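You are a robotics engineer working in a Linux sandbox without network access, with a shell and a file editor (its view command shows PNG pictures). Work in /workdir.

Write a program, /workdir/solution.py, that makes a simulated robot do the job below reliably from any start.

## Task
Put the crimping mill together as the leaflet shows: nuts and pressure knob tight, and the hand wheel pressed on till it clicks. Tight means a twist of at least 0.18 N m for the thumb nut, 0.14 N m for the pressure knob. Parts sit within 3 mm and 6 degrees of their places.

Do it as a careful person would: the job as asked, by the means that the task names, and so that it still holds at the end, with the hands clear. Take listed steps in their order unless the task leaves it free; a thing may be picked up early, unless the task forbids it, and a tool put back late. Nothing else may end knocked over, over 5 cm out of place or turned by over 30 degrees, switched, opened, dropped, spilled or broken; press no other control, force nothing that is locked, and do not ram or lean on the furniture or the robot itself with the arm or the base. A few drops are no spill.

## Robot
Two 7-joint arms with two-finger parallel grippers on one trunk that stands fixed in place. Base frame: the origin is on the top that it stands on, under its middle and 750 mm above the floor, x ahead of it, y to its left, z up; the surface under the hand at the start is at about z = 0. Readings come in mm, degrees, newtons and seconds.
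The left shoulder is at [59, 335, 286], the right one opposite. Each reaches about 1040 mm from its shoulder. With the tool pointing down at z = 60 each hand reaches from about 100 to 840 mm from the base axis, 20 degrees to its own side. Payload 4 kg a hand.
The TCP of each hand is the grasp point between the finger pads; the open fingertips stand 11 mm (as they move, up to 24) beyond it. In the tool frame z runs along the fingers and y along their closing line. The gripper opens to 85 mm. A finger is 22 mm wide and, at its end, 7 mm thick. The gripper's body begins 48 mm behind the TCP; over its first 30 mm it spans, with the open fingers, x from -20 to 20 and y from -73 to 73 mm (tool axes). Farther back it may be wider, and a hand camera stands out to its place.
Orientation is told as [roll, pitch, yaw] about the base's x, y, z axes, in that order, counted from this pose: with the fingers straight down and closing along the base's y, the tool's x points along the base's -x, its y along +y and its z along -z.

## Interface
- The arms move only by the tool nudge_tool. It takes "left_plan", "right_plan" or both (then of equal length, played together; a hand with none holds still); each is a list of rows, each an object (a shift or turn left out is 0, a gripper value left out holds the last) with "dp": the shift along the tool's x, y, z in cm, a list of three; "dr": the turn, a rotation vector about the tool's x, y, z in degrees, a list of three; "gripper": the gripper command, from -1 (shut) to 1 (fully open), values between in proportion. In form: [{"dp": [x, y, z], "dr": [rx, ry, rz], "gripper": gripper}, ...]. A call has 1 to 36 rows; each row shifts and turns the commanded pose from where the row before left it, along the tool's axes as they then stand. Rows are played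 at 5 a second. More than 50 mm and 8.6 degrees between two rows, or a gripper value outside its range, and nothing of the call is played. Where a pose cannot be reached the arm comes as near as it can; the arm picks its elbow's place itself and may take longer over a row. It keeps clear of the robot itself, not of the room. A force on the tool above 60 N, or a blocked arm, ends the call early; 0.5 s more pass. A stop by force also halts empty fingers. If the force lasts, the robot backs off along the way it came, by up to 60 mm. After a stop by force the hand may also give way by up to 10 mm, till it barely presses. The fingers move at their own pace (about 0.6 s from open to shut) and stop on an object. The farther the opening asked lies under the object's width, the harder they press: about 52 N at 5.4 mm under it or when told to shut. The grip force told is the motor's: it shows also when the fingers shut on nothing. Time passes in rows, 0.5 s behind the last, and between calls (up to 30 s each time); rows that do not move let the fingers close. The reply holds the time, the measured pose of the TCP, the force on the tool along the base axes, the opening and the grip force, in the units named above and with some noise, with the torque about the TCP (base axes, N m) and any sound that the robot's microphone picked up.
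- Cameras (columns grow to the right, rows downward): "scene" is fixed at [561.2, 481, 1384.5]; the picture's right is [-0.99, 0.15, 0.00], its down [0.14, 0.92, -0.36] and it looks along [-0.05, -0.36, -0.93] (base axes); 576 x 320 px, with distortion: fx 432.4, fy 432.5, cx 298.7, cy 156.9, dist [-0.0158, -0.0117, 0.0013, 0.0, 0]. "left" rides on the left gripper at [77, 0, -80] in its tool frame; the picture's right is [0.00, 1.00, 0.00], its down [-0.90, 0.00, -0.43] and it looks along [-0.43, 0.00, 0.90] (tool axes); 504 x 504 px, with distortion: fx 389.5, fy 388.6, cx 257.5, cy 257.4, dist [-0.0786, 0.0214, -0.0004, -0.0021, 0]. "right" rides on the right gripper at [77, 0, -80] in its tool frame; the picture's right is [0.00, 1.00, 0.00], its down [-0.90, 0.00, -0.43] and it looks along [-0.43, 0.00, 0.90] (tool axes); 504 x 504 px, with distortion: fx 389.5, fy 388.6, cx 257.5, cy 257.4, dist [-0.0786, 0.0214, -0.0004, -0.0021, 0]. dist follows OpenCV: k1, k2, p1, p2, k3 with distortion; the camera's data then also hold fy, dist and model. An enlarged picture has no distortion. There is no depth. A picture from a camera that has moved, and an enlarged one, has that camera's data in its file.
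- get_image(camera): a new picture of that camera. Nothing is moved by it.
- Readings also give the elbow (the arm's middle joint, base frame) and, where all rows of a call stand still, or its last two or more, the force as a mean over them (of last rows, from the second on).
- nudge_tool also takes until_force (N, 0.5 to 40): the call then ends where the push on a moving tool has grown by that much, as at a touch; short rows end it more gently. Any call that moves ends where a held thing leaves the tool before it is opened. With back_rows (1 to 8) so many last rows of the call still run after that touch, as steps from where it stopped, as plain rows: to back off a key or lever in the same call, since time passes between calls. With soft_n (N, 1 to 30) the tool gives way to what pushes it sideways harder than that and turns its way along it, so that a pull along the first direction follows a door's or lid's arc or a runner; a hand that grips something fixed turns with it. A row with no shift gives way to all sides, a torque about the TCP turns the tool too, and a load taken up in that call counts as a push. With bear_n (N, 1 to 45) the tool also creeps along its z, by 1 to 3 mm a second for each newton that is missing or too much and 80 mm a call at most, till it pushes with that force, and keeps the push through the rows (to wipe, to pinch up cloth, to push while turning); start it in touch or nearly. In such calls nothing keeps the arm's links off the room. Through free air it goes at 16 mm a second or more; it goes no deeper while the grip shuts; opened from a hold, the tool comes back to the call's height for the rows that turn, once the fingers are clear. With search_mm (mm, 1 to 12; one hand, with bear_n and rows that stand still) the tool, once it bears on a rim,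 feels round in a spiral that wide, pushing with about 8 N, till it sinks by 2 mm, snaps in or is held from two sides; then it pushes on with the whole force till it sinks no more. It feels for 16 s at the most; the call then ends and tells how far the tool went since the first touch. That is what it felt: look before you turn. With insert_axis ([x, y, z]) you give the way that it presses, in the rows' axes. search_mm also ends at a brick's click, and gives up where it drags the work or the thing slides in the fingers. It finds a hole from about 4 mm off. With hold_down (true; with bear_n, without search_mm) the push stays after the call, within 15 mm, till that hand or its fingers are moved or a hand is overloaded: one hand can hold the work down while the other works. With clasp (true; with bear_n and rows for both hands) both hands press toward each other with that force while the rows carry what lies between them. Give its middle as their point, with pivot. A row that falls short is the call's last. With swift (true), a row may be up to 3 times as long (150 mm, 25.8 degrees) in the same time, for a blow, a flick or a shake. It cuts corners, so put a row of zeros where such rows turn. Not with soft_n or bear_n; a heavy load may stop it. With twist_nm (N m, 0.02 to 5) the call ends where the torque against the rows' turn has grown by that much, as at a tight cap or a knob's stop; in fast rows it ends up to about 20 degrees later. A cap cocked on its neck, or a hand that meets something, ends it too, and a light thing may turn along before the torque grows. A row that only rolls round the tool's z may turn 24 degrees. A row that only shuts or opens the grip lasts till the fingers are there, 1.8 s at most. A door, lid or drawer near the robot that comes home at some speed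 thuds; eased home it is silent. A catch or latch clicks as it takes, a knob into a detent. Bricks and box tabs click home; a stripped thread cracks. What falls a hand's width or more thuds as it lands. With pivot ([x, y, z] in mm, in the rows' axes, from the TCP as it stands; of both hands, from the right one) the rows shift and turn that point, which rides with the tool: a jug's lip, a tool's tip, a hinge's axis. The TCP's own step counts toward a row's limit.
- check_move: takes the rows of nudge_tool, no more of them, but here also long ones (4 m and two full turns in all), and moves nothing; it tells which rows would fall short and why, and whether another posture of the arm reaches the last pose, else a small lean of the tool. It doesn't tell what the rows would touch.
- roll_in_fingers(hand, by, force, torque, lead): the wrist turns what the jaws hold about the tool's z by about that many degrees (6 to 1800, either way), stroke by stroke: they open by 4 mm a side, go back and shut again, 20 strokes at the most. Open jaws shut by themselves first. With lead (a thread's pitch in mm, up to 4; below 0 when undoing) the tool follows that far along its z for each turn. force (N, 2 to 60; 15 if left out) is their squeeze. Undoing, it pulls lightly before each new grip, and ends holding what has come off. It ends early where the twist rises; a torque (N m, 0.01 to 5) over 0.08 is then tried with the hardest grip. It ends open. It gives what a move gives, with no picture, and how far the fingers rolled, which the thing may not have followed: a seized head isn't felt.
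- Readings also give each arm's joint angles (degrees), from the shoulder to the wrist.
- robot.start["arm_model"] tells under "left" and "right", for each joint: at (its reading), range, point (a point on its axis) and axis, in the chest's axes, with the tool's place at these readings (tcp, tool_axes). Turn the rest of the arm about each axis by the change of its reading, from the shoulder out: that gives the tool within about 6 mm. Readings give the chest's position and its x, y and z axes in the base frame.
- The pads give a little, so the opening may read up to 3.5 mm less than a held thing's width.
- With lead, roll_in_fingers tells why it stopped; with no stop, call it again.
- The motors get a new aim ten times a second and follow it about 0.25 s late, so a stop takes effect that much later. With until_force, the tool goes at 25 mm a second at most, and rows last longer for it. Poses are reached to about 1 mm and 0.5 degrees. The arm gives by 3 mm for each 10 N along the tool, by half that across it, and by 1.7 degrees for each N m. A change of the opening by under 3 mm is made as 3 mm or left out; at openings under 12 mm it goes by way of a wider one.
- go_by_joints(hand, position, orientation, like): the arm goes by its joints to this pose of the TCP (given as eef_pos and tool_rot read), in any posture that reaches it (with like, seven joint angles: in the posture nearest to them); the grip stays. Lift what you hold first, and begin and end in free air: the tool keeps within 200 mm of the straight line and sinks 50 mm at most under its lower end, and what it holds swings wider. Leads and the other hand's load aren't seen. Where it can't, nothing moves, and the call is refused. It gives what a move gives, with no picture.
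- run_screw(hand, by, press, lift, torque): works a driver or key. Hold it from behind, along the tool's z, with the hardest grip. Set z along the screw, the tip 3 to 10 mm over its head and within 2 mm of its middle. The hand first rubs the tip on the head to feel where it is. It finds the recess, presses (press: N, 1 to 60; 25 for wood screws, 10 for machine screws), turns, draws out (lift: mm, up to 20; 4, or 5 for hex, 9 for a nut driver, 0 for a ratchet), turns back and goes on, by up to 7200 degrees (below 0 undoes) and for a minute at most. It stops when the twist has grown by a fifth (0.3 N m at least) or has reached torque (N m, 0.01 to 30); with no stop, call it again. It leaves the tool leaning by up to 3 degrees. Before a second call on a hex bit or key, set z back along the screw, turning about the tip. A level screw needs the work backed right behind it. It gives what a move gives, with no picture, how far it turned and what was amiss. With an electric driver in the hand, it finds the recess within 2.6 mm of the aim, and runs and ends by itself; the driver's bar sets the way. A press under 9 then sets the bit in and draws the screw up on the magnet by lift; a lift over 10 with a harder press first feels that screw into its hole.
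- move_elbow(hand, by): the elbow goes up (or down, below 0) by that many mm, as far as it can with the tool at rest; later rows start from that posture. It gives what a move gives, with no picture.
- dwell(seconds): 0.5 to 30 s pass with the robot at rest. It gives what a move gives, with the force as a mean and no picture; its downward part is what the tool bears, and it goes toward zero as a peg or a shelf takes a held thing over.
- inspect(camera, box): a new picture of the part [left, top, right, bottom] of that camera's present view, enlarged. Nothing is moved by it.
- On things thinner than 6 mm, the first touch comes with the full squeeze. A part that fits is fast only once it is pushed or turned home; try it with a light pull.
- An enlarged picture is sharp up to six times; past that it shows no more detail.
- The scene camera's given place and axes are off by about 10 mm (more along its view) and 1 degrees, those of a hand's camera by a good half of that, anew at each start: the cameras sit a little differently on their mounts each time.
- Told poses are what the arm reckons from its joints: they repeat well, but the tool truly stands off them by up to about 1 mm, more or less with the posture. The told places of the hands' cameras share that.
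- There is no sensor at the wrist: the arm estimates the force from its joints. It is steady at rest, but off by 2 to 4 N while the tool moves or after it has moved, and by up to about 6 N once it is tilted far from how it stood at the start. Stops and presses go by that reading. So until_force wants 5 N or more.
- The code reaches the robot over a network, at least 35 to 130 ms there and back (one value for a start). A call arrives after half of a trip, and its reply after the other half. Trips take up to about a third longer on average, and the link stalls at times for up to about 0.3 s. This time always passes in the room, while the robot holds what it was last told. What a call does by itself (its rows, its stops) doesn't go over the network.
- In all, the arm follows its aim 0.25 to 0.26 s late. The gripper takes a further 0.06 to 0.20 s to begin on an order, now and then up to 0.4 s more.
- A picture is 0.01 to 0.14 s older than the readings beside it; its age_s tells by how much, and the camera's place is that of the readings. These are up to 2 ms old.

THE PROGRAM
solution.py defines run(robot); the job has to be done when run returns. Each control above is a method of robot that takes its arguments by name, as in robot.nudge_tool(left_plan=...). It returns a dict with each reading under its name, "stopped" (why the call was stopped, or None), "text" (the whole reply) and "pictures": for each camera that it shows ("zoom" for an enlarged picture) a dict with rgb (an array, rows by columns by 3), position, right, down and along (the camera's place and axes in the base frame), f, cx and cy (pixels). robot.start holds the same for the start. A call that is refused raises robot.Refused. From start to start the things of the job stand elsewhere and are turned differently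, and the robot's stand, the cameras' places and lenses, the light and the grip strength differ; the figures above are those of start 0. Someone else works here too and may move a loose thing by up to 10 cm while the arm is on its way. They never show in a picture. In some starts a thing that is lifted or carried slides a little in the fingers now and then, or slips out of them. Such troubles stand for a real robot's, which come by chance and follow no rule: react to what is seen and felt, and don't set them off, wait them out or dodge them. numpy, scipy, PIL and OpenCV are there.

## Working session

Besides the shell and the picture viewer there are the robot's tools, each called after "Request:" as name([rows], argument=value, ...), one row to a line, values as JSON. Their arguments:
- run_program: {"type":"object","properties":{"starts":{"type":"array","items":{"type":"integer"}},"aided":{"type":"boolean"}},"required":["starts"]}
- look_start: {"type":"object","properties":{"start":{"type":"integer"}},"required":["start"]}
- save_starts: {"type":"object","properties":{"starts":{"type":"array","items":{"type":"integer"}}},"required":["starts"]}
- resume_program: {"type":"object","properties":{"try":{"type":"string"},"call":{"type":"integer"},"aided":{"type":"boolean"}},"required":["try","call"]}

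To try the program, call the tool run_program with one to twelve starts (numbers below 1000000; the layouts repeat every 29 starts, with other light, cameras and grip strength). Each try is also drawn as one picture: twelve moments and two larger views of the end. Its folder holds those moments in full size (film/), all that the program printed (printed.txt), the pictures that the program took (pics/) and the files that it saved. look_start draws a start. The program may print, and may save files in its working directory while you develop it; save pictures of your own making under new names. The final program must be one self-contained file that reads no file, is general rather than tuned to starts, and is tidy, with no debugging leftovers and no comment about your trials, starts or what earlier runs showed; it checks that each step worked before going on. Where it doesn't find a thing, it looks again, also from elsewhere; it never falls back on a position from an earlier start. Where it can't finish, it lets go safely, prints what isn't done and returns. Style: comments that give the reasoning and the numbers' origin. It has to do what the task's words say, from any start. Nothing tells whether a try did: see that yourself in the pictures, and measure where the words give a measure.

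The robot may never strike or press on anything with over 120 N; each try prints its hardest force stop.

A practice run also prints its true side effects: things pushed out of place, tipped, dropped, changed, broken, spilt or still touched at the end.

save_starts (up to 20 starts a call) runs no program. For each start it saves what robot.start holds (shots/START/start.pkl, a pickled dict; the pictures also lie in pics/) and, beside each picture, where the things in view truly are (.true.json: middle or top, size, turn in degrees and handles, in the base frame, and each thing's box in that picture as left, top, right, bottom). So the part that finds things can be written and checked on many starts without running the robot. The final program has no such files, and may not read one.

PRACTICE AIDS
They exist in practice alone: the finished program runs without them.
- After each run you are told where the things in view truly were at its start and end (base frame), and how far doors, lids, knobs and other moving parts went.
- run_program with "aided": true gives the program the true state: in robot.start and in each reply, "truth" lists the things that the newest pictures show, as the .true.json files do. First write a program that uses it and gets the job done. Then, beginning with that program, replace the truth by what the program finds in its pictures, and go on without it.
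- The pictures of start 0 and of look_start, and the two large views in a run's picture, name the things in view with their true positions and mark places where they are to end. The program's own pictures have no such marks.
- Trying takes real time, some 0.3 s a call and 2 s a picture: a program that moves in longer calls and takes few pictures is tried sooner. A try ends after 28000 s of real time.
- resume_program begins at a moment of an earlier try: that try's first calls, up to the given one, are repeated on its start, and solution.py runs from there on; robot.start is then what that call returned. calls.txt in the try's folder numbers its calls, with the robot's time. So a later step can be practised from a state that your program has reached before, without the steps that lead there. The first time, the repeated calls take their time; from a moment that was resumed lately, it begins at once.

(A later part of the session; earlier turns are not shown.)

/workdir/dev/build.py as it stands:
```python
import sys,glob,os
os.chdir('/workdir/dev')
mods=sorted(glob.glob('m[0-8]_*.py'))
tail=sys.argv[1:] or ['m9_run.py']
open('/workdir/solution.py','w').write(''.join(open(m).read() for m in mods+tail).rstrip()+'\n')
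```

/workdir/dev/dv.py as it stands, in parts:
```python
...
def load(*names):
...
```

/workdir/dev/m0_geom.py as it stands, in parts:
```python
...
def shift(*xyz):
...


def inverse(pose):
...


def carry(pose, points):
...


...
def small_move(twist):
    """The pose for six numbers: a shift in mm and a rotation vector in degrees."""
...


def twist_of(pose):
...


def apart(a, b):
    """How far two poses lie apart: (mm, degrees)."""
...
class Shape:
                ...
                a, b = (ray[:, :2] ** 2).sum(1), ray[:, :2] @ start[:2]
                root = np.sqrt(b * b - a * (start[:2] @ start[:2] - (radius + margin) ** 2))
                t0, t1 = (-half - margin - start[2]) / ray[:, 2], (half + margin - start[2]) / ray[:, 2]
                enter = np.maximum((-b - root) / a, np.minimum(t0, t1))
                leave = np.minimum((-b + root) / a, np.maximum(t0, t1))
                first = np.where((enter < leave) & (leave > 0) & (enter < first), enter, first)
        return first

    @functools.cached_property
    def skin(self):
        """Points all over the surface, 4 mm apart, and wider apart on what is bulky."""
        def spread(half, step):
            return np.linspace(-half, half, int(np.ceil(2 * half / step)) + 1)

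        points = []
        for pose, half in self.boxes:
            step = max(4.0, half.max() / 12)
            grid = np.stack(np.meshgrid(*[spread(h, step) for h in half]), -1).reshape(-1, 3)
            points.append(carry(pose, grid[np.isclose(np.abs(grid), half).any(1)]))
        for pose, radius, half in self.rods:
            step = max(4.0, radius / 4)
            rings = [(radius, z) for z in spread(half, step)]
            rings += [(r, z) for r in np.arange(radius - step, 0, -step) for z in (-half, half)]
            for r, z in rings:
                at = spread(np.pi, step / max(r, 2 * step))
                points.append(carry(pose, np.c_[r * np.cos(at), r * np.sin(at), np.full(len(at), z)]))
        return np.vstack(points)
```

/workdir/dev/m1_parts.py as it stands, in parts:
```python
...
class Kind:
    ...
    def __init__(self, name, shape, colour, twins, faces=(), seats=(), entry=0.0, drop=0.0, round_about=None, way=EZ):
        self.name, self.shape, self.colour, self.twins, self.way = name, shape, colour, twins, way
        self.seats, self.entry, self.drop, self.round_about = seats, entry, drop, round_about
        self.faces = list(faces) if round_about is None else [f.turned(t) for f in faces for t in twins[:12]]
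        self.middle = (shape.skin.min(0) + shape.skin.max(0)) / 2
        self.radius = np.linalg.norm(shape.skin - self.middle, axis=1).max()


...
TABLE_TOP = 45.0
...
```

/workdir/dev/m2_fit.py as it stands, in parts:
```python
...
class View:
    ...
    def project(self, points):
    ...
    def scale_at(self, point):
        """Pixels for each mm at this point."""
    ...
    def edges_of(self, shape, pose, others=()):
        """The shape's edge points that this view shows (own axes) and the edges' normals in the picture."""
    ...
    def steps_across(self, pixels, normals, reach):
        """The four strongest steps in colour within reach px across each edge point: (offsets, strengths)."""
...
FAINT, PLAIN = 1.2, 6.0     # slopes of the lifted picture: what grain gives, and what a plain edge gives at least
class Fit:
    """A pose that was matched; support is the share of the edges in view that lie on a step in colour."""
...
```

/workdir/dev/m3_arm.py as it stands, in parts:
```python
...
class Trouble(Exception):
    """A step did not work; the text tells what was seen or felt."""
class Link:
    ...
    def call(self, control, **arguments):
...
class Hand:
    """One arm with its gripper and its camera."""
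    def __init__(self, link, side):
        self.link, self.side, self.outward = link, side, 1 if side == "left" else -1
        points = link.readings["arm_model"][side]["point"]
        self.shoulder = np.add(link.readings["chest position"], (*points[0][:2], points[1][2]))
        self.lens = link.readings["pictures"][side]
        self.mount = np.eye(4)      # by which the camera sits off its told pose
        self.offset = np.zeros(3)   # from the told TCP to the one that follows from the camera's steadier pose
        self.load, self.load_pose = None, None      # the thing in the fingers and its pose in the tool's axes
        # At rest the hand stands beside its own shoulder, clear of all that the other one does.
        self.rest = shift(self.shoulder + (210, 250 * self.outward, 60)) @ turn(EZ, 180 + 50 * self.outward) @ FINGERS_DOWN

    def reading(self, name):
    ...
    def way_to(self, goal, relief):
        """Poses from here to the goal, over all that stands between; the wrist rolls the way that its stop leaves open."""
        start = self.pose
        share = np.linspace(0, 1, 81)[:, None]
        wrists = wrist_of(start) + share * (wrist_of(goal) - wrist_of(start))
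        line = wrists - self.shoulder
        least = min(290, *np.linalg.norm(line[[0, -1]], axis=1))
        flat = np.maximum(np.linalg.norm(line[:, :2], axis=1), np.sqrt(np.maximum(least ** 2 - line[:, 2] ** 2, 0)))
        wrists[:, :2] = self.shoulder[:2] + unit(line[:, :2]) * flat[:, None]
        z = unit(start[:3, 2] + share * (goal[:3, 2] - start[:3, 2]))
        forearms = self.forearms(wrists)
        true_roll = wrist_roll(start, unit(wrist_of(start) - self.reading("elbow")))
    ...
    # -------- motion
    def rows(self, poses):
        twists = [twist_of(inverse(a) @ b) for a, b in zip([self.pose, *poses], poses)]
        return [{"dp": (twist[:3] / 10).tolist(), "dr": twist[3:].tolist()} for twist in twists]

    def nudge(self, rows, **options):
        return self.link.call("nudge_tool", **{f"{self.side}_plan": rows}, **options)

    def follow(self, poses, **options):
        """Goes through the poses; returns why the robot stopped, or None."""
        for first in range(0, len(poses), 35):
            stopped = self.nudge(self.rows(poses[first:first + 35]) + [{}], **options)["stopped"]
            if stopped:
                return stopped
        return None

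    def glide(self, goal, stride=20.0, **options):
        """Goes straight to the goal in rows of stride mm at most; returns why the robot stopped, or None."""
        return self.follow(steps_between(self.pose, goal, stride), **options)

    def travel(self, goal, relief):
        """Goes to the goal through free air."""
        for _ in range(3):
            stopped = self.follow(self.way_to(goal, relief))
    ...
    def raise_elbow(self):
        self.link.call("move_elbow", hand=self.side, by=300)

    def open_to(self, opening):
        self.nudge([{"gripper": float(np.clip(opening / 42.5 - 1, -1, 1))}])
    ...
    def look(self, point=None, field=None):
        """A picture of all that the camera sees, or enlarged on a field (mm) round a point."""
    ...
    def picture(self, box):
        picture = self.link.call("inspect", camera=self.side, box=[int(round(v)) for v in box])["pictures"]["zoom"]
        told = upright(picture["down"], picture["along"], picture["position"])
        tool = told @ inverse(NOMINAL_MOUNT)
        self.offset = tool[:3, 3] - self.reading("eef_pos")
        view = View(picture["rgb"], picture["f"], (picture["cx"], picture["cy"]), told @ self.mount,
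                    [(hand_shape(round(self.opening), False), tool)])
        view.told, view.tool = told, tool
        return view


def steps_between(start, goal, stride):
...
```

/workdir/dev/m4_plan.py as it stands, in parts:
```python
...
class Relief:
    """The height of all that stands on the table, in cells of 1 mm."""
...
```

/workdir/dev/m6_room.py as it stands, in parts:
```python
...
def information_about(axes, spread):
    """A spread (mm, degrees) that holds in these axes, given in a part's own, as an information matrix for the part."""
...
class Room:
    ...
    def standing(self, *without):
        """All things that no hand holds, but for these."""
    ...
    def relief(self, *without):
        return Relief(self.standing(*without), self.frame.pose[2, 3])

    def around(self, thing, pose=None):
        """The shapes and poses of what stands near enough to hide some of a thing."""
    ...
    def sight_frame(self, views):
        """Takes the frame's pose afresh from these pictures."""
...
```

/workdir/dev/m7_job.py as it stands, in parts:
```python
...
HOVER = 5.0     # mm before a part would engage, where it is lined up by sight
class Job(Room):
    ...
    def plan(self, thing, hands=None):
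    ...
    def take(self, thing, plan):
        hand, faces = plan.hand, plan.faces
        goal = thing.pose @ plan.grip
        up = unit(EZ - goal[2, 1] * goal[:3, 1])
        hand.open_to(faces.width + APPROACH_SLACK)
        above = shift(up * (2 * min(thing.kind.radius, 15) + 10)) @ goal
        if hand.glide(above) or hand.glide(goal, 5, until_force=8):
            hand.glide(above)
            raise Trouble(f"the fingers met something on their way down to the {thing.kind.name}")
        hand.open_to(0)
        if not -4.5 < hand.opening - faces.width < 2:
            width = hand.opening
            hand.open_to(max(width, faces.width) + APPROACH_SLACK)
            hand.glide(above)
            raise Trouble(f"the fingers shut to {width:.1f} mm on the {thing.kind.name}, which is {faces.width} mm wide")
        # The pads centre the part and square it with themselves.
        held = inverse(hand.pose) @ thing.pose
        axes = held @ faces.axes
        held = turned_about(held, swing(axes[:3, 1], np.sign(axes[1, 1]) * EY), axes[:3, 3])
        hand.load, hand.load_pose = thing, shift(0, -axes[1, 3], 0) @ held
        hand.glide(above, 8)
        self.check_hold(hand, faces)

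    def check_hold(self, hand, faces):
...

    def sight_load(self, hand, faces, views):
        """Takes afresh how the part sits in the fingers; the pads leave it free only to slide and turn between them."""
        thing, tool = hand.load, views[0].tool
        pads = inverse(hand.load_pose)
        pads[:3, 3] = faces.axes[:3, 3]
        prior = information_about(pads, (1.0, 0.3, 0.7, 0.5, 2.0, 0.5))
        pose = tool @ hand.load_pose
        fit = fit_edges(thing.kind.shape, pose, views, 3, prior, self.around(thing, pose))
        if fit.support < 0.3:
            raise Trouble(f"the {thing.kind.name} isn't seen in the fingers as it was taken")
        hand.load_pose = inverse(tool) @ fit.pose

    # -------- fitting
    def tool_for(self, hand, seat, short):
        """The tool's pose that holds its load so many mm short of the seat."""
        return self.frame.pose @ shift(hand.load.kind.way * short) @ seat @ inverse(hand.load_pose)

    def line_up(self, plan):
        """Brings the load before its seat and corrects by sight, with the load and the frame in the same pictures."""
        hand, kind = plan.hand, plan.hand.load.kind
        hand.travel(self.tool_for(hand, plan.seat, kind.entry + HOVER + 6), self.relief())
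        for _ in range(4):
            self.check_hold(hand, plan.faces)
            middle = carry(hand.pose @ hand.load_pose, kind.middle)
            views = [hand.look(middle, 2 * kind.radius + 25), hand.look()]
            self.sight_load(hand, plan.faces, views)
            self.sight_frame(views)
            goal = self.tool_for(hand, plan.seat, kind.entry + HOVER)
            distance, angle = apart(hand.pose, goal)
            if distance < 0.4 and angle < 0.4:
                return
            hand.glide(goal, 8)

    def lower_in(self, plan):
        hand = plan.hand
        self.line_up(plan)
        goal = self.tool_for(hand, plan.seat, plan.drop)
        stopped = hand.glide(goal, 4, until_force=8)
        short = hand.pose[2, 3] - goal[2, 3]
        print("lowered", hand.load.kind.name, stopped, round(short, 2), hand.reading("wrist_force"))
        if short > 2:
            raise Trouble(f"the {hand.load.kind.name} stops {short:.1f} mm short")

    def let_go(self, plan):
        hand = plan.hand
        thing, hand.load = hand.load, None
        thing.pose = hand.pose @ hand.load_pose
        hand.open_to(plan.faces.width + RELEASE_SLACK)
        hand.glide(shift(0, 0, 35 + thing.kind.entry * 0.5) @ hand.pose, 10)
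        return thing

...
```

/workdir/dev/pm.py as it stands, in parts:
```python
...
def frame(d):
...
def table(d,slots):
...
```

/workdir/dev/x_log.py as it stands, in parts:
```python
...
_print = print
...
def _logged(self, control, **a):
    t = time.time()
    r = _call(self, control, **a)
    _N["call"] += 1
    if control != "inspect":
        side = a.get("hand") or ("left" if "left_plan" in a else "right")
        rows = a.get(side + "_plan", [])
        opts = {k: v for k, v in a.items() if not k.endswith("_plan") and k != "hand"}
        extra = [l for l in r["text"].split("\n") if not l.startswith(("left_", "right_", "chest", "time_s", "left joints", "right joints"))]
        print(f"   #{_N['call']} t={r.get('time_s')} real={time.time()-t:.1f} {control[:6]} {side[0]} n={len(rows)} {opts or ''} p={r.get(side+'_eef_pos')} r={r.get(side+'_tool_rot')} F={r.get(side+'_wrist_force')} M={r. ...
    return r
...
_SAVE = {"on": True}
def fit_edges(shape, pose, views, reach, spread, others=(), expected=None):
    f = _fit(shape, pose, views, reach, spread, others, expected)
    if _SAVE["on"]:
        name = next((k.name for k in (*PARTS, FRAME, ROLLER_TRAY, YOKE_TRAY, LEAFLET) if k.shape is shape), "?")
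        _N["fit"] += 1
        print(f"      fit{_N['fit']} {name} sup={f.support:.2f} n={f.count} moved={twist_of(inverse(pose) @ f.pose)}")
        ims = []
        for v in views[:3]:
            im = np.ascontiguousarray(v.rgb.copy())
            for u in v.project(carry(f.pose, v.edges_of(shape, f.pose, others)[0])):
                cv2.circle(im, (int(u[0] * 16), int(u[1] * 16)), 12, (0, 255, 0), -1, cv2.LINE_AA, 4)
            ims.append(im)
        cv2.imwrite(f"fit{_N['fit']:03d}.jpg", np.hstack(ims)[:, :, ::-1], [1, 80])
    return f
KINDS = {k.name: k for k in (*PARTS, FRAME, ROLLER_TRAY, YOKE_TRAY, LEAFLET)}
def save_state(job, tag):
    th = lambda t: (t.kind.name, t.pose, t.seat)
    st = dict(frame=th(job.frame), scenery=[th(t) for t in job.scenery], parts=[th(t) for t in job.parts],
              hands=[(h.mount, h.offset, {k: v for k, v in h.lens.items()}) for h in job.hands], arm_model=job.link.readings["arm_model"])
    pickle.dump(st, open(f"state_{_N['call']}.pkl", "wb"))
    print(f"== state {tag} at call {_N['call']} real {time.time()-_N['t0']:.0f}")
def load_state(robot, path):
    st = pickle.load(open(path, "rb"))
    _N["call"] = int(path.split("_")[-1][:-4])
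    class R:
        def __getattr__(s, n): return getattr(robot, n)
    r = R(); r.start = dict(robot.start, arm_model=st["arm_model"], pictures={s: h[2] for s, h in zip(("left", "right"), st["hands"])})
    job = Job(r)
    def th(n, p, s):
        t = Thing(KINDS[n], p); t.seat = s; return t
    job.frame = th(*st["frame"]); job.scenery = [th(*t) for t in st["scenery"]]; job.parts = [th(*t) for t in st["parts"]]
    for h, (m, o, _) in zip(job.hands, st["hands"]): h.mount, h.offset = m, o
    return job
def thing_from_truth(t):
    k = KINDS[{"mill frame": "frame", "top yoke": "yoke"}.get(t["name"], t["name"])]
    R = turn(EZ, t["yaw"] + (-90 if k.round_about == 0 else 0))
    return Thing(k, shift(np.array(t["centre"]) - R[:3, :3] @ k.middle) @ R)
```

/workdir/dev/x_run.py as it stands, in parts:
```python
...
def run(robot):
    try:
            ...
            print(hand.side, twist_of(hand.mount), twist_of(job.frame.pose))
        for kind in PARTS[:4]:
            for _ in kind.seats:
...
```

```bash
cd /workdir/dev
python3 - <<'E'
s=open('m3_arm.py').read()
s=s.replace('''        self.load, self.load_pose = None, None      # the thing in the fingers and its pose in the tool's axes
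''','''        self.aim = self.pose        # the commanded pose, from which the rows count
        self.load, self.load_pose = None, None      # the thing in the fingers and its pose in the tool's axes
''')
a=s.index('    def rows(self, poses):'); b=s.index('    def glide(')
s=s[:a]+'''    def nudge(self, rows, **options):
        return self.link.call("nudge_tool", **{f"{self.side}_plan": rows}, **options)

    def follow(self, poses, **options):
        """Goes through the poses; returns why the robot stopped, or None."""
        for first in range(0, len(poses), 35):
            part = poses[first:first + 35]
            twists = [twist_of(inverse(a) @ b) for a, b in zip([self.aim, *part], part)]
            reply = self.nudge([{"dp": (t[:3] / 10).tolist(), "dr": t[3:].tolist()} for t in twists] + [{}], **options)
            # The joints stick anywhere within half a mm of their aim, so only what lasts of a miss is made up for.
            distance, angle = apart(part[-1], self.pose)
            trusted = distance < 1.5 and angle < 1 and not reply["stopped"]
            self.aim = part[-1] @ small_move(twist_of(inverse(part[-1]) @ self.pose) / 4) if trusted else self.pose
            if reply["stopped"]:
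                return reply["stopped"]
        return None

'''+s[b:]
s=s.replace("return self.follow(steps_between(self.pose, goal, stride), **options)","return self.follow(steps_between(self.aim, goal, stride), **options)")
s=s.replace("        start = self.pose\n        share","        start = self.aim\n        share")
s=s.replace('''        self.link.call("move_elbow", hand=self.side, by=300)
''','''        self.link.call("move_elbow", hand=self.side, by=300)
        self.aim = self.pose
''')
s=s.replace('''        self.offset = tool[:3, 3] - self.reading("eef_pos")
''','''        change = tool[:3, 3] - self.pose[:3, 3]
        self.offset, self.aim = self.offset + change, shift(change) @ self.aim
''')
open('m3_arm.py','w').write(s)

s=open('m2_fit.py').read()
a=s.index('def fit_edges(')
s=s[:a]+'''def fit_edges(shape, pose, views, reach, spread, others=(), expected=None):
    """Moves the shape till its edges lie on the pictures' edges, from within reach mm.

    spread is how far the pose may well lie from the expected one: mm and degrees, in that pose's axes,
    or a 6 x 6 information matrix. A seventh unknown lets the shape swell or shrink by some 0.2 mm, as rounded
    edges and glare make it seem to; else that would pass for a change of its distance.
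    """
    expected = pose if expected is None else expected
    prior = np.eye(7) / 0.2 ** 2
    prior[:6, :6] = spread if np.ndim(spread) == 2 else np.diag(1 / np.square(np.array(spread, float)))
    scales = [view.scale_at(pose[:3, 3]) for view in views]
    reaches = [reach]
    while reaches[-1] * max(scales) > 3:
        reaches.append(reaches[-1] / 2)
    information, agreeing, count, swell = prior * 0, 0.0, 0, 0.0
    for reach in reaches + reaches[-1:]:
        found = []
        for view, scale in zip(views, scales):
            points, normals = view.edges_of(shape, pose, others)
            if len(points):
                outward = (points - shape.middle) / shape.radius
                pixels, window = view.project(carry(pose, points + swell * outward)), max(reach * scale, 2.5)
                found.append((view, points, outward, normals, pixels, window, *view.steps_across(pixels, normals, window)))
        if not found:
            return Fit(pose, 0.0, 0, information[:6, :6])
        for _ in range(3):
            information, pull, agreeing, count = np.zeros((7, 7)), np.zeros(7), 0.0, 0
            for view, points, outward, normals, pixels, window, places, strengths in found:
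                to_camera = inverse(view.camera) @ pose
                local = carry(to_camera, points + swell * outward)
                now = view.focal * local[:, :2] / local[:, 2:] + view.centre
                misses = places - ((now - pixels) * normals).sum(1)[:, None]
                # Steps beyond the plain strength count a little more, so that an outline wins over its shadow.
                sure = np.clip((strengths - FAINT) / (PLAIN - FAINT), 0, 1)
                liking = sure * np.maximum(strengths / PLAIN, 1) ** 0.3 * np.exp(-2 * (misses / window) ** 2)
                pick = np.arange(len(points)), liking.argmax(1)
                miss = misses[pick]
                weight = sure[pick] / (1 + (miss / (0.3 * window)) ** 2) ** 2
                # Neighbouring points share their errors, so each counts as if it were 0.5 windows off.
                weight /= (0.5 * window) ** 2
                push = np.c_[normals, -(normals * local[:, :2]).sum(1) / local[:, 2]] * view.focal / local[:, 2:]
                push = push @ to_camera[:3, :3]
                slopes = np.c_[push, np.cross(points, push) * np.pi / 180, (push * outward).sum(1)]
                information += slopes.T @ (slopes * weight[:, None])
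                pull += slopes.T @ (weight * miss)
                allowed = max(1.2, 0.2 * view.focal / local[:, 2].mean())
                agreeing += (np.sqrt(sure) * (np.abs(misses) < allowed)).max(1).sum()
                count += len(points)
            step = np.linalg.solve(information + prior, pull - prior @ np.r_[twist_of(inverse(expected) @ pose), swell])
            pose, swell = pose @ small_move(step[:6]), swell + step[6]
    return Fit(pose, agreeing / count, count, information[:6, :6])


'''
open('m2_fit.py','w').write(s)

s=open('m0_geom.py').read()
s=s.rstrip()+'''

    @functools.cached_property
    def middle(self):
        return (self.skin.min(0) + self.skin.max(0)) / 2

    @functools.cached_property
    def radius(self):
        return np.linalg.norm(self.skin - self.middle, axis=1).max()


'''
open('m0_geom.py','w').write(s)
s=open('m1_parts.py').read()
s=s.replace('''        self.middle = (shape.skin.min(0) + shape.skin.max(0)) / 2
        self.radius = np.linalg.norm(shape.skin - self.middle, axis=1).max()
''','''        self.middle, self.radius = shape.middle, shape.radius
''')
open('m1_parts.py','w').write(s)
s=open('m6_room.py').read()
s=s.replace("return Relief(self.standing(*without), self.frame.pose[2, 3])","return Relief(self.standing(*without), self.frame.pose[2, 3] - 1)")
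open('m6_room.py','w').write(s)

s=open('m7_job.py').read()
s=s.replace('''        hand.load, hand.load_pose = thing, shift(0, -axes[1, 3], 0) @ held
''','''        plan.taken = shift(0, -axes[1, 3], 0) @ held
        hand.load, hand.load_pose = thing, plan.taken
''')
a=s.index('    def sight_load('); b=s.index('    # -------- fitting')
s=s[:a]+'''    def sight_load(self, plan, views):
        """Takes afresh how the part sits in the fingers; the pads leave it free only to slide and turn between them."""
        hand = plan.hand
        thing, tool = hand.load, views[0].tool
        pads = inverse(plan.taken)
        pads[:3, 3] = plan.faces.axes[:3, 3]
        prior = information_about(pads, (0.4, 0.3, 0.6, 0.5, 1.0, 0.5))
        pose = tool @ hand.load_pose
        fit = fit_edges(thing.kind.shape, pose, views, 3, prior, self.around(thing, pose), tool @ plan.taken)
        if fit.support < 0.3:
            raise Trouble(f"the {thing.kind.name} isn't seen in the fingers as it was taken")
        hand.load_pose = inverse(tool) @ fit.pose

'''+s[b:]
a=s.index('        for _ in range(4):\n            self.check_hold'); b=s.index('    def lower_in(')
s=s[:a]+'''        for _ in range(4):
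            self.check_hold(hand, plan.faces)
            middle = carry(hand.pose @ hand.load_pose, kind.middle)
            views = [hand.look(middle, 2 * kind.radius + 25), hand.look()]
            self.sight_load(plan, views)
            self.sight_frame(views)
            goal = self.tool_for(hand, plan.seat, kind.entry + HOVER)
            distance, angle = apart(hand.pose, goal)
            if distance < 1.2 and angle < 1:
                return
            hand.glide(goal, 8)

'''+s[b:]
s=s.replace('''        stopped = hand.glide(goal, 4, until_force=8)
''','''        before = self.tool_for(hand, plan.seat, hand.load.kind.entry + 2)
        stopped = hand.follow([before] + steps_between(before, goal, 4), until_force=8)
''')
s=s.replace("hand.glide(shift(0, 0, 35 + thing.kind.entry * 0.5) @ hand.pose, 10)","hand.glide(shift(0, 0, 35 + thing.kind.entry * 0.5) @ hand.aim, 10)")
open('m7_job.py','w').write(s)
s=open('x_run.py').read()
s=s.replace("PARTS[:4]","PARTS[:10]")
open('x_run.py','w').write(s)
s=open('x_log.py').read()
s=s.replace("{r['stopped'] or ''}","{(r['stopped'] or '')[:90]}")
open('x_log.py','w').write(s)
E
python3 build.py x_log.py x_run.py
```

```text
(no output)
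```

Request:
run_program(starts=[3])

```text
start 3: the program ran to its end; ended at 308 s after 216 calls; force stops 0; side effects: mill middle is still touched; picture: runs/013_start3/film.png
truly, at the start (base frame, mm): mill frame middle [544.0, -120.0, 55.0], turned -112.0 degrees; low bearing middle [591.0, -352.0, 11.0], turned -83.0 degrees; low bearing middle [677.0, -401.0, 11.0], turned 3.0 degrees; middle bearing middle [374.0, -333.0, 14.0], turned -102.0 degrees; middle bearing middle [640.0, -351.0, 19.0], turned -86.0 degrees; top bearing middle [648.0, -520.0, 14.0], turned -4.0 degrees; top bearing middle [568.0, -435.0, 14.0], turned 99.0 degrees; lower roller middle [496.0, -372.0, 25.0], turned 168.0 degrees; upper roller middle [428.0, -369.0, 25.0], turned 168.0 degrees; pressure bar middle [490.0, 147.0, 18.0], turned 89.0 degrees; top yoke middle [415.0, 149.0, 18.0], turned 89.0 degrees; feed table middle [565.0, 141.0, 25.0], turned 89.0 degrees; delivery table middle [633.0, 140.0, 25.0], turned 89.0 degrees; paper guide middle [697.0, -446.0, 10.0], turned -31.0 degrees; paper guide middle [471.0, -267.0, 15.0], turned -165.0 degrees; thumb nut middle [625.0, 302.0, 13.0], turned -153.0 degrees
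truly, at the end (base frame, mm): mill frame middle [544.0, -120.0, 55.0], turned -112.0 degrees; low bearing middle [567.0, -65.0, 28.0], turned -112.0 degrees; low bearing middle [521.0, -176.0, 28.0], turned 67.0 degrees; middle bearing middle [521.0, -175.0, 60.0], turned -112.0 degrees; middle bearing middle [567.0, -64.0, 100.0], turned -113.0 degrees; top bearing middle [648.0, -520.0, 14.0], turned -4.0 degrees; top bearing middle [568.0, -435.0, 14.0], turned 99.0 degrees; lower roller middle [542.0, -125.0, 34.0], turned -23.0 degrees; upper roller middle [428.0, -369.0, 25.0], turned 168.0 degrees; pressure bar middle [490.0, 147.0, 18.0], turned 89.0 degrees; top yoke middle [415.0, 149.0, 18.0], turned 89.0 degrees; feed table middle [496.0, -100.0, 26.0], turned -112.0 degrees; delivery table middle [592.0, -139.0, 26.0], turned -113.0 degrees; paper guide middle [483.0, -121.0, 51.0], turned 67.0 degrees; paper guide middle [502.0, -76.0, 51.0], turned -112.0 degrees; thumb nut middle [625.0, 302.0, 13.0], turned -153.0 degrees
Traceback (most recent call last):
  File "solution.py", line 1334, in run
    job.fit_part(kind)
    ~~~~~~~~~~~~^^^^^^
  File "solution.py", line 1248, in fit_part
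    self.lower_in(plan)
    ~~~~~~~~~~~~~^^^^^^
  File "solution.py", line 1219, in lower_in
    raise Trouble(f"the {hand.load.kind.name} stops {short:.1f} mm short")
<run_path>.Trouble: the middle bearing stops 38.5 mm short
```

```bash
cd /workdir/runs/013_start3; grep -v '^   #' log.txt | tail -n +28 | grep -v 'frame sup' | cut -c1-170; grep '^   #' log.txt | tail -n 16 | cut -c1-220; ls fit*.jpg | tail -1
```

```text
      fit25 feed table sup=0.64 n=400 moved=[ 0.25  0.65  0.96  0.09 -0.17 -0.08]
feed table left cost 0.01 drop 0.0 tilt 0 lean 0 hold 1.0
      fit26 feed table sup=0.94 n=376 moved=[-0.18 -0.04  0.09  0.02  0.15 -0.01]
      fit28 feed table sup=0.92 n=376 moved=[ 0.09  0.06  0.01  0.07 -0.07 -0.03]
lowered feed table None 0.24 [0.5 0.5 0. ]
      fit31 feed table sup=0.92 n=454 moved=[ 0.38 -0.17  0.12  0.06 -0.11 -0.11]
seated feed table 0.92 454 [ 0.38 -0.17  0.12  0.06 -0.11 -0.11]
== state delivery table at call 52 real 97
      fit32 delivery table sup=0.91 n=237 moved=[ 0.36  1.03 -0.1   0.54 -0.32  0.15]
delivery table left cost 1.4 drop 0.0 tilt 10 lean 10 hold 1.0
      fit33 delivery table sup=0.86 n=242 moved=[-0.05 -0.01  0.44 -0.1   0.24  0.  ]
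      fit35 delivery table sup=0.86 n=238 moved=[-0.02 -0.   -0.07  0.04  0.01 -0.  ]
lowered delivery table None 0.1 [0.  0.9 0. ]
      fit38 delivery table sup=0.96 n=290 moved=[-0.07  0.2  -0.5  -0.08  0.01 -0.01]
seated delivery table 0.96 290 [-0.07  0.2  -0.5  -0.08  0.01 -0.01]
== state paper guide at call 73 real 128
      fit39 paper guide sup=0.97 n=276 moved=[-0.27  0.46  0.32 -0.53 -0.27 -0.41]
paper guide right cost 0.81 drop 0.0 tilt 1 lean 0 hold 0.81
      fit40 paper guide sup=0.79 n=120 moved=[-0.06 -0.   -0.27 -0.16 -0.34 -0.01]
      fit42 paper guide sup=0.83 n=122 moved=[ 0.    0.    0.01 -0.06  0.14  0.04]
lowered paper guide None 0.91 [ 1.1 -0.4  2.3]
      fit45 paper guide sup=0.93 n=264 moved=[-0.07  0.16  0.21 -1.3  -0.8  -0.18]
seated paper guide 0.93 264 [-0.07  0.16  0.21 -1.3  -0.8  -0.18]
== state paper guide at call 95 real 161
      fit46 paper guide sup=0.83 n=254 moved=[-0.3  -0.9  -0.03 -1.15  0.12  0.02]
paper guide right cost 0.09 drop 1.8 tilt 1 lean 0 hold 1.0
      fit47 paper guide sup=0.79 n=238 moved=[ 0.18  0.17 -0.22  0.21  0.09 -0.14]
      fit49 paper guide sup=0.86 n=242 moved=[-0.14 -0.01  0.01  0.    0.51 -0.01]
lowered paper guide None 0.15 [ 1.6 -2.2  0. ]
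      fit52 paper guide sup=0.93 n=208 moved=[ 0.25  0.32 -0.1  -0.42  1.43 -0.01]
seated paper guide 0.93 208 [ 0.25  0.32 -0.1  -0.42  1.43 -0.01]
== state low bearing at call 116 real 187
      fit53 low bearing sup=0.97 n=304 moved=[-0.81  0.24  0.65 -0.03  0.12 -0.01]
low bearing right cost 0.47 drop 15.3 tilt 0 lean 0 hold 1.0
      fit54 low bearing sup=0.97 n=282 moved=[ 0.15 -0.5   0.75 -0.02 -0.19 -0.02]
      fit56 low bearing sup=0.94 n=270 moved=[-0.02  0.   -0.01 -0.05  0.05 -0.  ]
lowered low bearing None 0.28 [ 1.6 -0.2 -0.5]
      fit59 low bearing sup=0.78 n=138 moved=[ 0.22  0.09  0.06 -0.12  0.03  0.17]
seated low bearing 0.78 138 [ 0.22  0.09  0.06 -0.12  0.03  0.17]
== state low bearing at call 137 real 223
      fit60 low bearing sup=0.97 n=278 moved=[ 0.7   1.15 -0.08 -0.04 -0.08 -0.01]
low bearing right cost 2.21 drop 9.6 tilt 0 lean 0 hold 0.52
      fit61 low bearing sup=0.97 n=288 moved=[-0.11 -0.01  0.07 -0.07 -0.21 -0.05]
      fit63 low bearing sup=0.96 n=288 moved=[ 0.   -0.    0.   -0.    0.08  0.01]
lowered low bearing None -0.42 [ 0.7 -1.1  0.6]
      fit66 low bearing sup=0.86 n=108 moved=[-0.18 -0.02  0.2   0.01 -0.06  0.15]
seated low bearing 0.86 108 [-0.18 -0.02  0.2   0.01 -0.06  0.15]
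== state lower roller at call 158 real 258
      fit67 lower roller sup=0.86 n=473 moved=[ 1.47 -0.17 -0.46  0.01 -0.2   0.03]
lower roller right cost 0.32 drop 10.0 tilt 0 lean 0 hold 1.0
      fit68 lower roller sup=0.84 n=459 moved=[ 0.09  0.04  0.9  -0.    0.5   0.12]
      fit70 lower roller sup=0.83 n=458 moved=[-0.01 -0.02  0.06  0.   -0.17 -0.03]
lowered lower roller None -0.15 [ 0.3 -1.3 -2.2]
      fit73 lower roller sup=0.76 n=580 moved=[ 0.41  0.28  0.77 -0.    0.2  -0.05]
seated lower roller 0.76 580 [ 0.41  0.28  0.77 -0.    0.2  -0.05]
== state middle bearing at call 179 real 292
      fit74 middle bearing sup=0.78 n=402 moved=[-0.32 -0.14  0.3  -0.15  0.1  -0.11]
middle bearing right cost 1.16 drop 11.7 tilt 10 lean 10 hold 1.0
      fit75 middle bearing sup=0.92 n=380 moved=[ 0.15  0.1  -0.32  0.24 -0.02  0.08]
      fit77 middle bearing sup=0.93 n=379 moved=[-0.05 -0.   -0.01  0.04 -0.01 -0.08]
lowered middle bearing None 0.55 [ 0.1 -1.4  1.5]
      fit80 middle bearing sup=0.55 n=226 moved=[-0.16 -0.06 -0.99  0.36 -0.77 -0.39]
seated middle bearing 0.55 226 [-0.16 -0.06 -0.99  0.36 -0.77 -0.39]
== state middle bearing at call 200 real 325
      fit81 middle bearing sup=0.86 n=340 moved=[-0.54  0.11 -0.53 -0.08 -0.09  0.43]
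middle bearing right cost 0.41 drop 13.3 tilt 0 lean 0 hold 1.0
      fit82 middle bearing sup=0.93 n=388 moved=[ 0.19 -0.05  0.27  0.25  0.11  0.06]
      fit84 middle bearing sup=0.94 n=374 moved=[-0.04 -0.01 -0.   -0.06  0.   -0.1 ]
lowered middle bearing stopped in row 5 (right hand): the force on the tool changed by as much as was asked; the commanded pose now lies on the row's line, as far along a
Traceback (most recent call last):
  File "solution.py", line 1334, in run
    job.fit_part(kind)
    ~~~~~~~~~~~~^^^^^^
  File "solution.py", line 1248, in fit_part
    self.lower_in(plan)
    ~~~~~~~~~~~~~^^^^^^
  File "solution.py", line 1219, in lower_in
    raise Trouble(f"the {hand.load.kind.name} stops {short:.1f} mm short")
<run_path>.Trouble: the middle bearing stops 38.5 mm short

   #189 t=279.4 real=4.1 nudge_ r n=9  p=[522.7, -174.5, 129.6] r=[0.1, -10.1, 157.7] F=[1.3, -2.1, -0.5] M=[0.38, 0.33, 0.04] w=18.9 g=50.8  
   #192 t=280.9 real=1.8 nudge_ r n=2  p=[522.0, -174.9, 123.5] r=[-0.1, -10.4, 157.4] F=[1.3, -0.3, 0.3] M=[0.1, 0.22, 0.01] w=18.9 g=50.8  
   #195 t=284.6 real=6.3 nudge_ r n=14 {'until_force': 8} p=[522.9, -175.9, 75.2] r=[-0.2, -10.2, 157.4] F=[0.1, -1.4, 1.5] M=[0.14, 0.02, -0.14] w=18.9 g=50.8  
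   #196 t=285.6 real=1.6 nudge_ r n=1  p=[522.2, -175.7, 74.5] r=[-0.1, -10.3, 157.5] F=[-0.5, 0.1, -1.2] M=[-0.11, 0.06, -0.12] w=23.1 g=0.1  
   #197 t=287.8 real=1.9 nudge_ r n=8  p=[522.4, -175.8, 137.0] r=[-0.2, -10.2, 157.4] F=[0.6, 0.9, -0.5] M=[-0.23, 0.19, -0.1] w=23.1 g=0.1  
   #198 t=289.0 real=0.9 nudge_ r n=1  p=[522.3, -175.8, 136.7] r=[-0.2, -10.3, 157.4] F=[0.6, 0.8, -0.5] M=[-0.21, 0.19, -0.09] w=85.3 g=0.0  
   #201 t=291.7 real=1.9 nudge_ r n=7  p=[580.2, -356.6, 85.1] r=[-0.1, -0.1, -175.8] F=[1.5, -1.9, -0.5] M=[0.28, 0.3, -0.15] w=85.3 g=0.0  
   #203 t=293.1 real=1.1 nudge_ r n=3  p=[640.4, -351.6, 75.2] r=[0.0, -0.2, -175.8] F=[2.1, -0.4, -0.1] M=[0.16, 0.39, 0.02] w=85.3 g=0.1  
   #205 t=294.7 real=1.1 nudge_ r n=1  p=[640.2, -351.8, 75.4] r=[0.0, -0.1, -175.8] F=[2.0, -0.4, -0.3] M=[0.16, 0.39, 0.02] w=27.5 g=0.1  
   #206 t=295.7 real=0.7 nudge_ r n=2  p=[639.8, -350.7, 70.8] r=[0.0, -0.1, -175.8] F=[1.1, 0.3, -1.1] M=[-0.01, 0.2, -0.03] w=27.5 g=0.1  
   #207 t=298.1 real=1.7 nudge_ r n=9 {'until_force': 8} p=[639.5, -350.9, 30.6] r=[0.0, -0.2, -175.3] F=[1.0, -0.2, -0.4] M=[-0.06, 0.24, 0.04] w=27.5 g=0.0  
   #208 t=299.3 real=1.6 nudge_ r n=1  p=[639.4, -350.8, 30.6] r=[0.0, -0.2, -175.3] F=[1.0, -0.2, -0.5] M=[-0.06, 0.23, 0.03] w=18.9 g=50.8  
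   #209 t=301.2 real=3.4 nudge_ r n=7  p=[640.1, -350.8, 70.7] r=[0.0, -0.2, -175.3] F=[0.9, -0.5, -1.3] M=[0.0, 0.19, -0.01] w=18.9 g=51.0  
   #210 t=304.3 real=5.6 nudge_ r n=12  p=[566.5, -63.6, 127.3] r=[0.2, -0.2, 157.4] F=[-0.7, -0.8, -1.7] M=[0.14, -0.04, 0.04] w=18.9 g=50.9  
   #213 t=305.7 real=1.8 nudge_ r n=2  p=[566.6, -63.7, 120.6] r=[0.2, -0.3, 157.4] F=[1.3, -1.1, -0.3] M=[0.23, 0.29, 0.04] w=18.9 g=50.4  
   #216 t=307.7 real=4.0 nudge_ r n=14 {'until_force': 8} p=[566.9, -63.6, 112.0] r=[0.2, -0.3, 157.4] F=[0.1, -0.6, -1.2] M=[0.21, 0.1, 0.08] w=18.9 g=51.5 stopped in row 5 (right hand): the force on the tool changed by
fit085.jpg
```

```bash
cd /workdir/runs/013_start3; python3 -c "
import cv2,numpy as np
ims=[cv2.imread(f'fit{n:03d}.jpg') for n in (80,84)]
f=cv2.imread('film.png')[600:1000,760:1160]; f=cv2.resize(f,(504,504)); g=cv2.imread('fit085.jpg')[:,:504]
cv2.imwrite('/tmp/a.png',np.vstack([np.hstack([ims[0],g]),np.hstack([ims[1],f])]))"; grep -A4 '#216' log.txt | tail -4 | cut -c1-400 | head -1
```

```text
lowered middle bearing stopped in row 5 (right hand): the force on the tool changed by as much as was asked; the commanded pose now lies on the row's line, as far along as the tool got 38.53 [ 0.1 -0.6 -1.2]
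```

View /tmp/a.png

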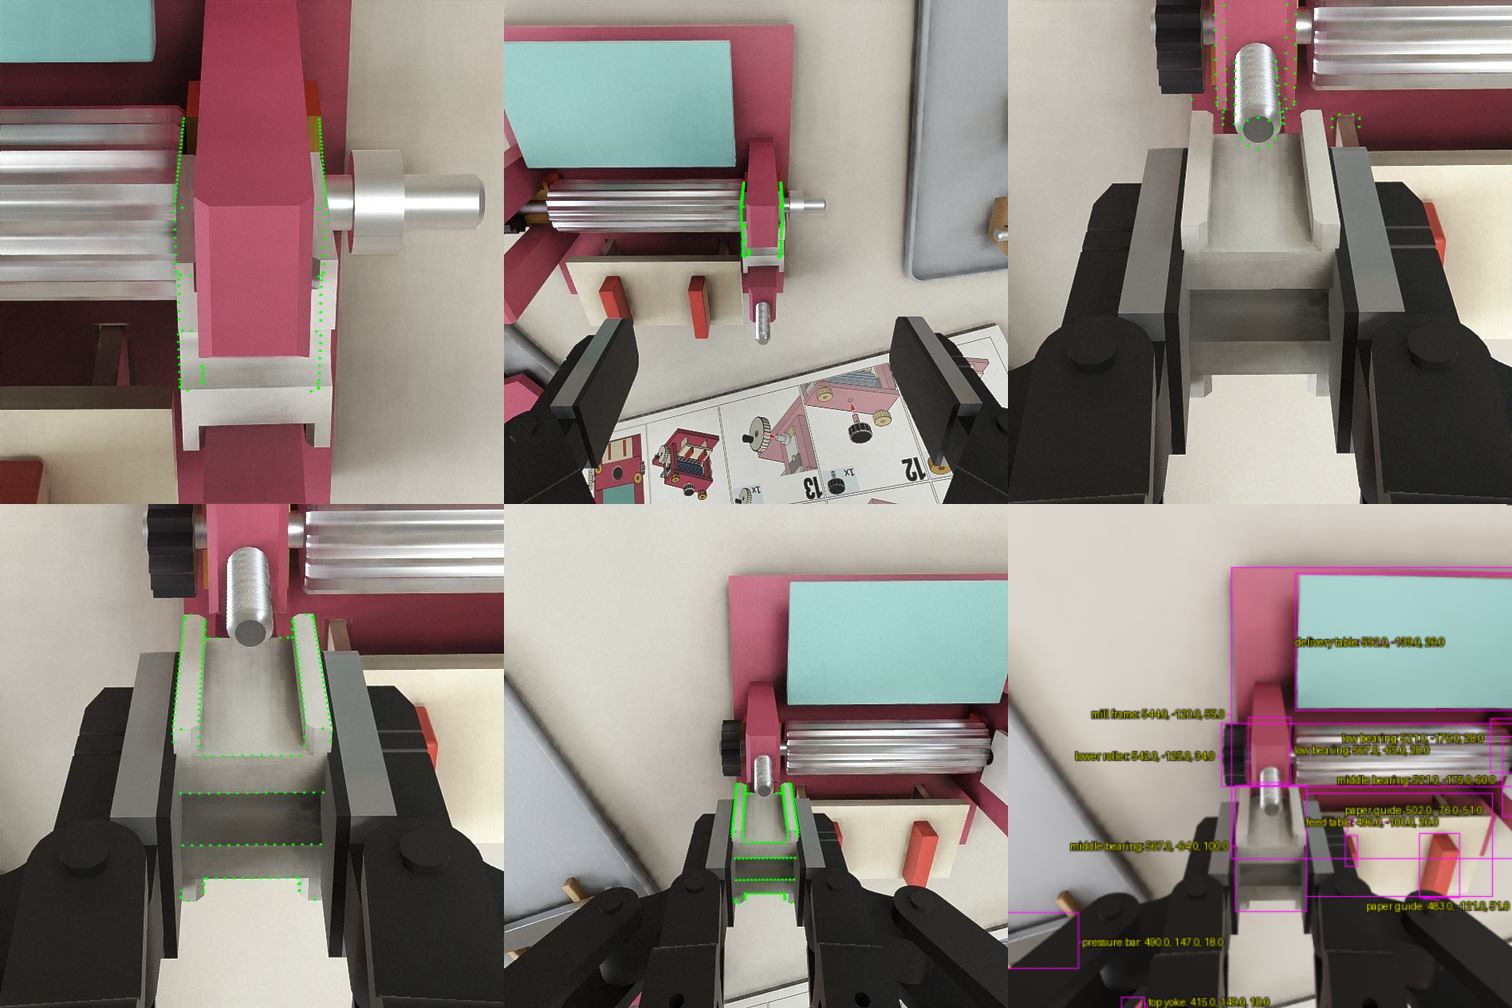

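```bash
cd /workdir/dev; cat > x_exp.py <<'E'
def run(robot):
    job = load_state(robot, "/workdir/runs/013_start3/state_200.pkl")
    h = job.hands[1]; h.aim = h.pose
    def step(dz):
        r = h.nudge([{"dp": [0, 0, dz / 10]}, {}, {}, {}], until_force=30)
        _print(dz, r["right_eef_pos"], r["right_wrist_force"], r["right_moment"], (r["stopped"] or "")[:60])
    for dz in (1, 1, 1, 1, 2, 2, 2, 2, 4, 4, 4, 4, 4, 4, 2, 2, 2, 2, 2, -2, -2, -2, -4): step(dz)
E
python3 build.py x_log.py x_exp.py
```

```text
(no output)
```

Request:
resume_program(try="013_start3", call=216)

```text
start 3: the program ran to its end; ended at 339 s after 23 calls; force stops 0; side effects: mill middle is still touched; picture: runs/014_start3/film.png
truly, at the start (base frame, mm): mill frame middle [544.0, -120.0, 55.0], turned -112.0 degrees; low bearing middle [591.0, -352.0, 11.0], turned -83.0 degrees; low bearing middle [677.0, -401.0, 11.0], turned 3.0 degrees; middle bearing middle [374.0, -333.0, 14.0], turned -102.0 degrees; middle bearing middle [640.0, -351.0, 19.0], turned -86.0 degrees; top bearing middle [648.0, -520.0, 14.0], turned -4.0 degrees; top bearing middle [568.0, -435.0, 14.0], turned 99.0 degrees; lower roller middle [496.0, -372.0, 25.0], turned 168.0 degrees; upper roller middle [428.0, -369.0, 25.0], turned 168.0 degrees; pressure bar middle [490.0, 147.0, 18.0], turned 89.0 degrees; top yoke middle [415.0, 149.0, 18.0], turned 89.0 degrees; feed table middle [565.0, 141.0, 25.0], turned 89.0 degrees; delivery table middle [633.0, 140.0, 25.0], turned 89.0 degrees; paper guide middle [697.0, -446.0, 10.0], turned -31.0 degrees; paper guide middle [471.0, -267.0, 15.0], turned -165.0 degrees; thumb nut middle [625.0, 302.0, 13.0], turned -153.0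 degrees
truly, at the end (base frame, mm): mill frame middle [544.0, -120.0, 55.0], turned -112.0 degrees; low bearing middle [567.0, -65.0, 28.0], turned -112.0 degrees; middle bearing middle [521.0, -175.0, 60.0], turned -112.0 degrees; middle bearing middle [567.0, -64.0, 65.0], turned -113.0 degrees; top bearing middle [648.0, -520.0, 14.0], turned -4.0 degrees; top bearing middle [568.0, -435.0, 14.0], turned 99.0 degrees; lower roller middle [542.0, -125.0, 34.0], turned -22.0 degrees; upper roller middle [428.0, -369.0, 25.0], turned 168.0 degrees; pressure bar middle [490.0, 147.0, 18.0], turned 89.0 degrees; top yoke middle [415.0, 149.0, 18.0], turned 89.0 degrees; feed table middle [496.0, -100.0, 26.0], turned -112.0 degrees; delivery table middle [592.0, -139.0, 26.0], turned -113.0 degrees; paper guide middle [483.0, -121.0, 51.0], turned 67.0 degrees; thumb nut middle [625.0, 302.0, 13.0], turned -153.0 degrees; thumb nut middle [523.0, 358.0, 8.0], turned -52.0 degrees; pressure knob middle [572.0, 316.0, 23.0], turned -19.0 degrees
1 [566.7, -63.6, 111.2] [0.7, -0.8, -1.5] [0.25, 0.17, 0.05] 
1 [566.7, -63.7, 110.0] [1.6, -1.3, -1.2] [0.34, 0.27, 0.05] 
1 [566.7, -63.7, 110.1] [1.6, -1.3, -1.3] [0.35, 0.26, 0.05] 
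1 [566.8, -63.6, 108.6] [1.9, -1.2, -1.3] [0.33, 0.32, 0.02] 
2 [566.7, -63.7, 106.5] [1.7, -1.3, -0.5] [0.29, 0.29, 0.01] 
2 [566.9, -63.8, 104.2] [1.6, -0.9, 0.8] [0.28, 0.29, 0.03] 
2 [567.0, -63.8, 102.1] [0.8, -0.4, 0.4] [0.2, 0.18, 0.0] 
2 [566.9, -63.8, 100.0] [1.5, -0.4, 0.3] [0.15, 0.3, 0.03] 
4 [566.7, -63.7, 96.2] [2.0, -0.2, -0.7] [0.19, 0.39, 0.07] 
4 [566.6, -63.8, 92.3] [1.7, -0.4, 0.4] [0.22, 0.29, 0.13] 
4 [566.4, -63.8, 88.2] [2.1, -0.6, -0.2] [0.25, 0.32, 0.08] 
4 [566.9, -63.9, 84.0] [0.9, -1.5, -0.8] [0.39, 0.21, 0.09] 
4 [566.5, -63.7, 80.7] [0.0, -2.2, -0.9] [0.51, 0.1, 0.08] 
4 [566.6, -63.6, 76.2] [2.3, -1.7, -1.0] [0.4, 0.43, -0.02] 
2 [566.7, -63.4, 74.3] [2.9, -0.8, -0.5] [0.29, 0.46, -0.02] 
2 [566.5, -63.5, 72.4] [2.4, -1.0, -0.8] [0.31, 0.43, -0.02] 
2 [566.5, -63.9, 71.3] [1.8, -1.8, 2.1] [0.36, 0.39, 0.02] 
2 [566.5, -63.9, 71.3] [0.3, -2.5, 5.3] [0.36, 0.41, 0.02] 
2 [566.5, -63.9, 71.3] [-0.8, -3.2, 8.5] [0.35, 0.45, 0.03] 
-2 [566.5, -63.9, 71.3] [0.3, -2.5, 5.4] [0.36, 0.42, 0.03] 
-2 [566.5, -63.9, 71.3] [1.6, -1.8, 2.3] [0.37, 0.41, 0.03] 
-2 [566.8, -63.8, 72.4] [2.2, -1.7, -0.5] [0.4, 0.38, 0.01] 
-4 [566.5, -63.8, 76.4] [1.0, -1.6, -1.4] [0.4, 0.17, 0.01]
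```

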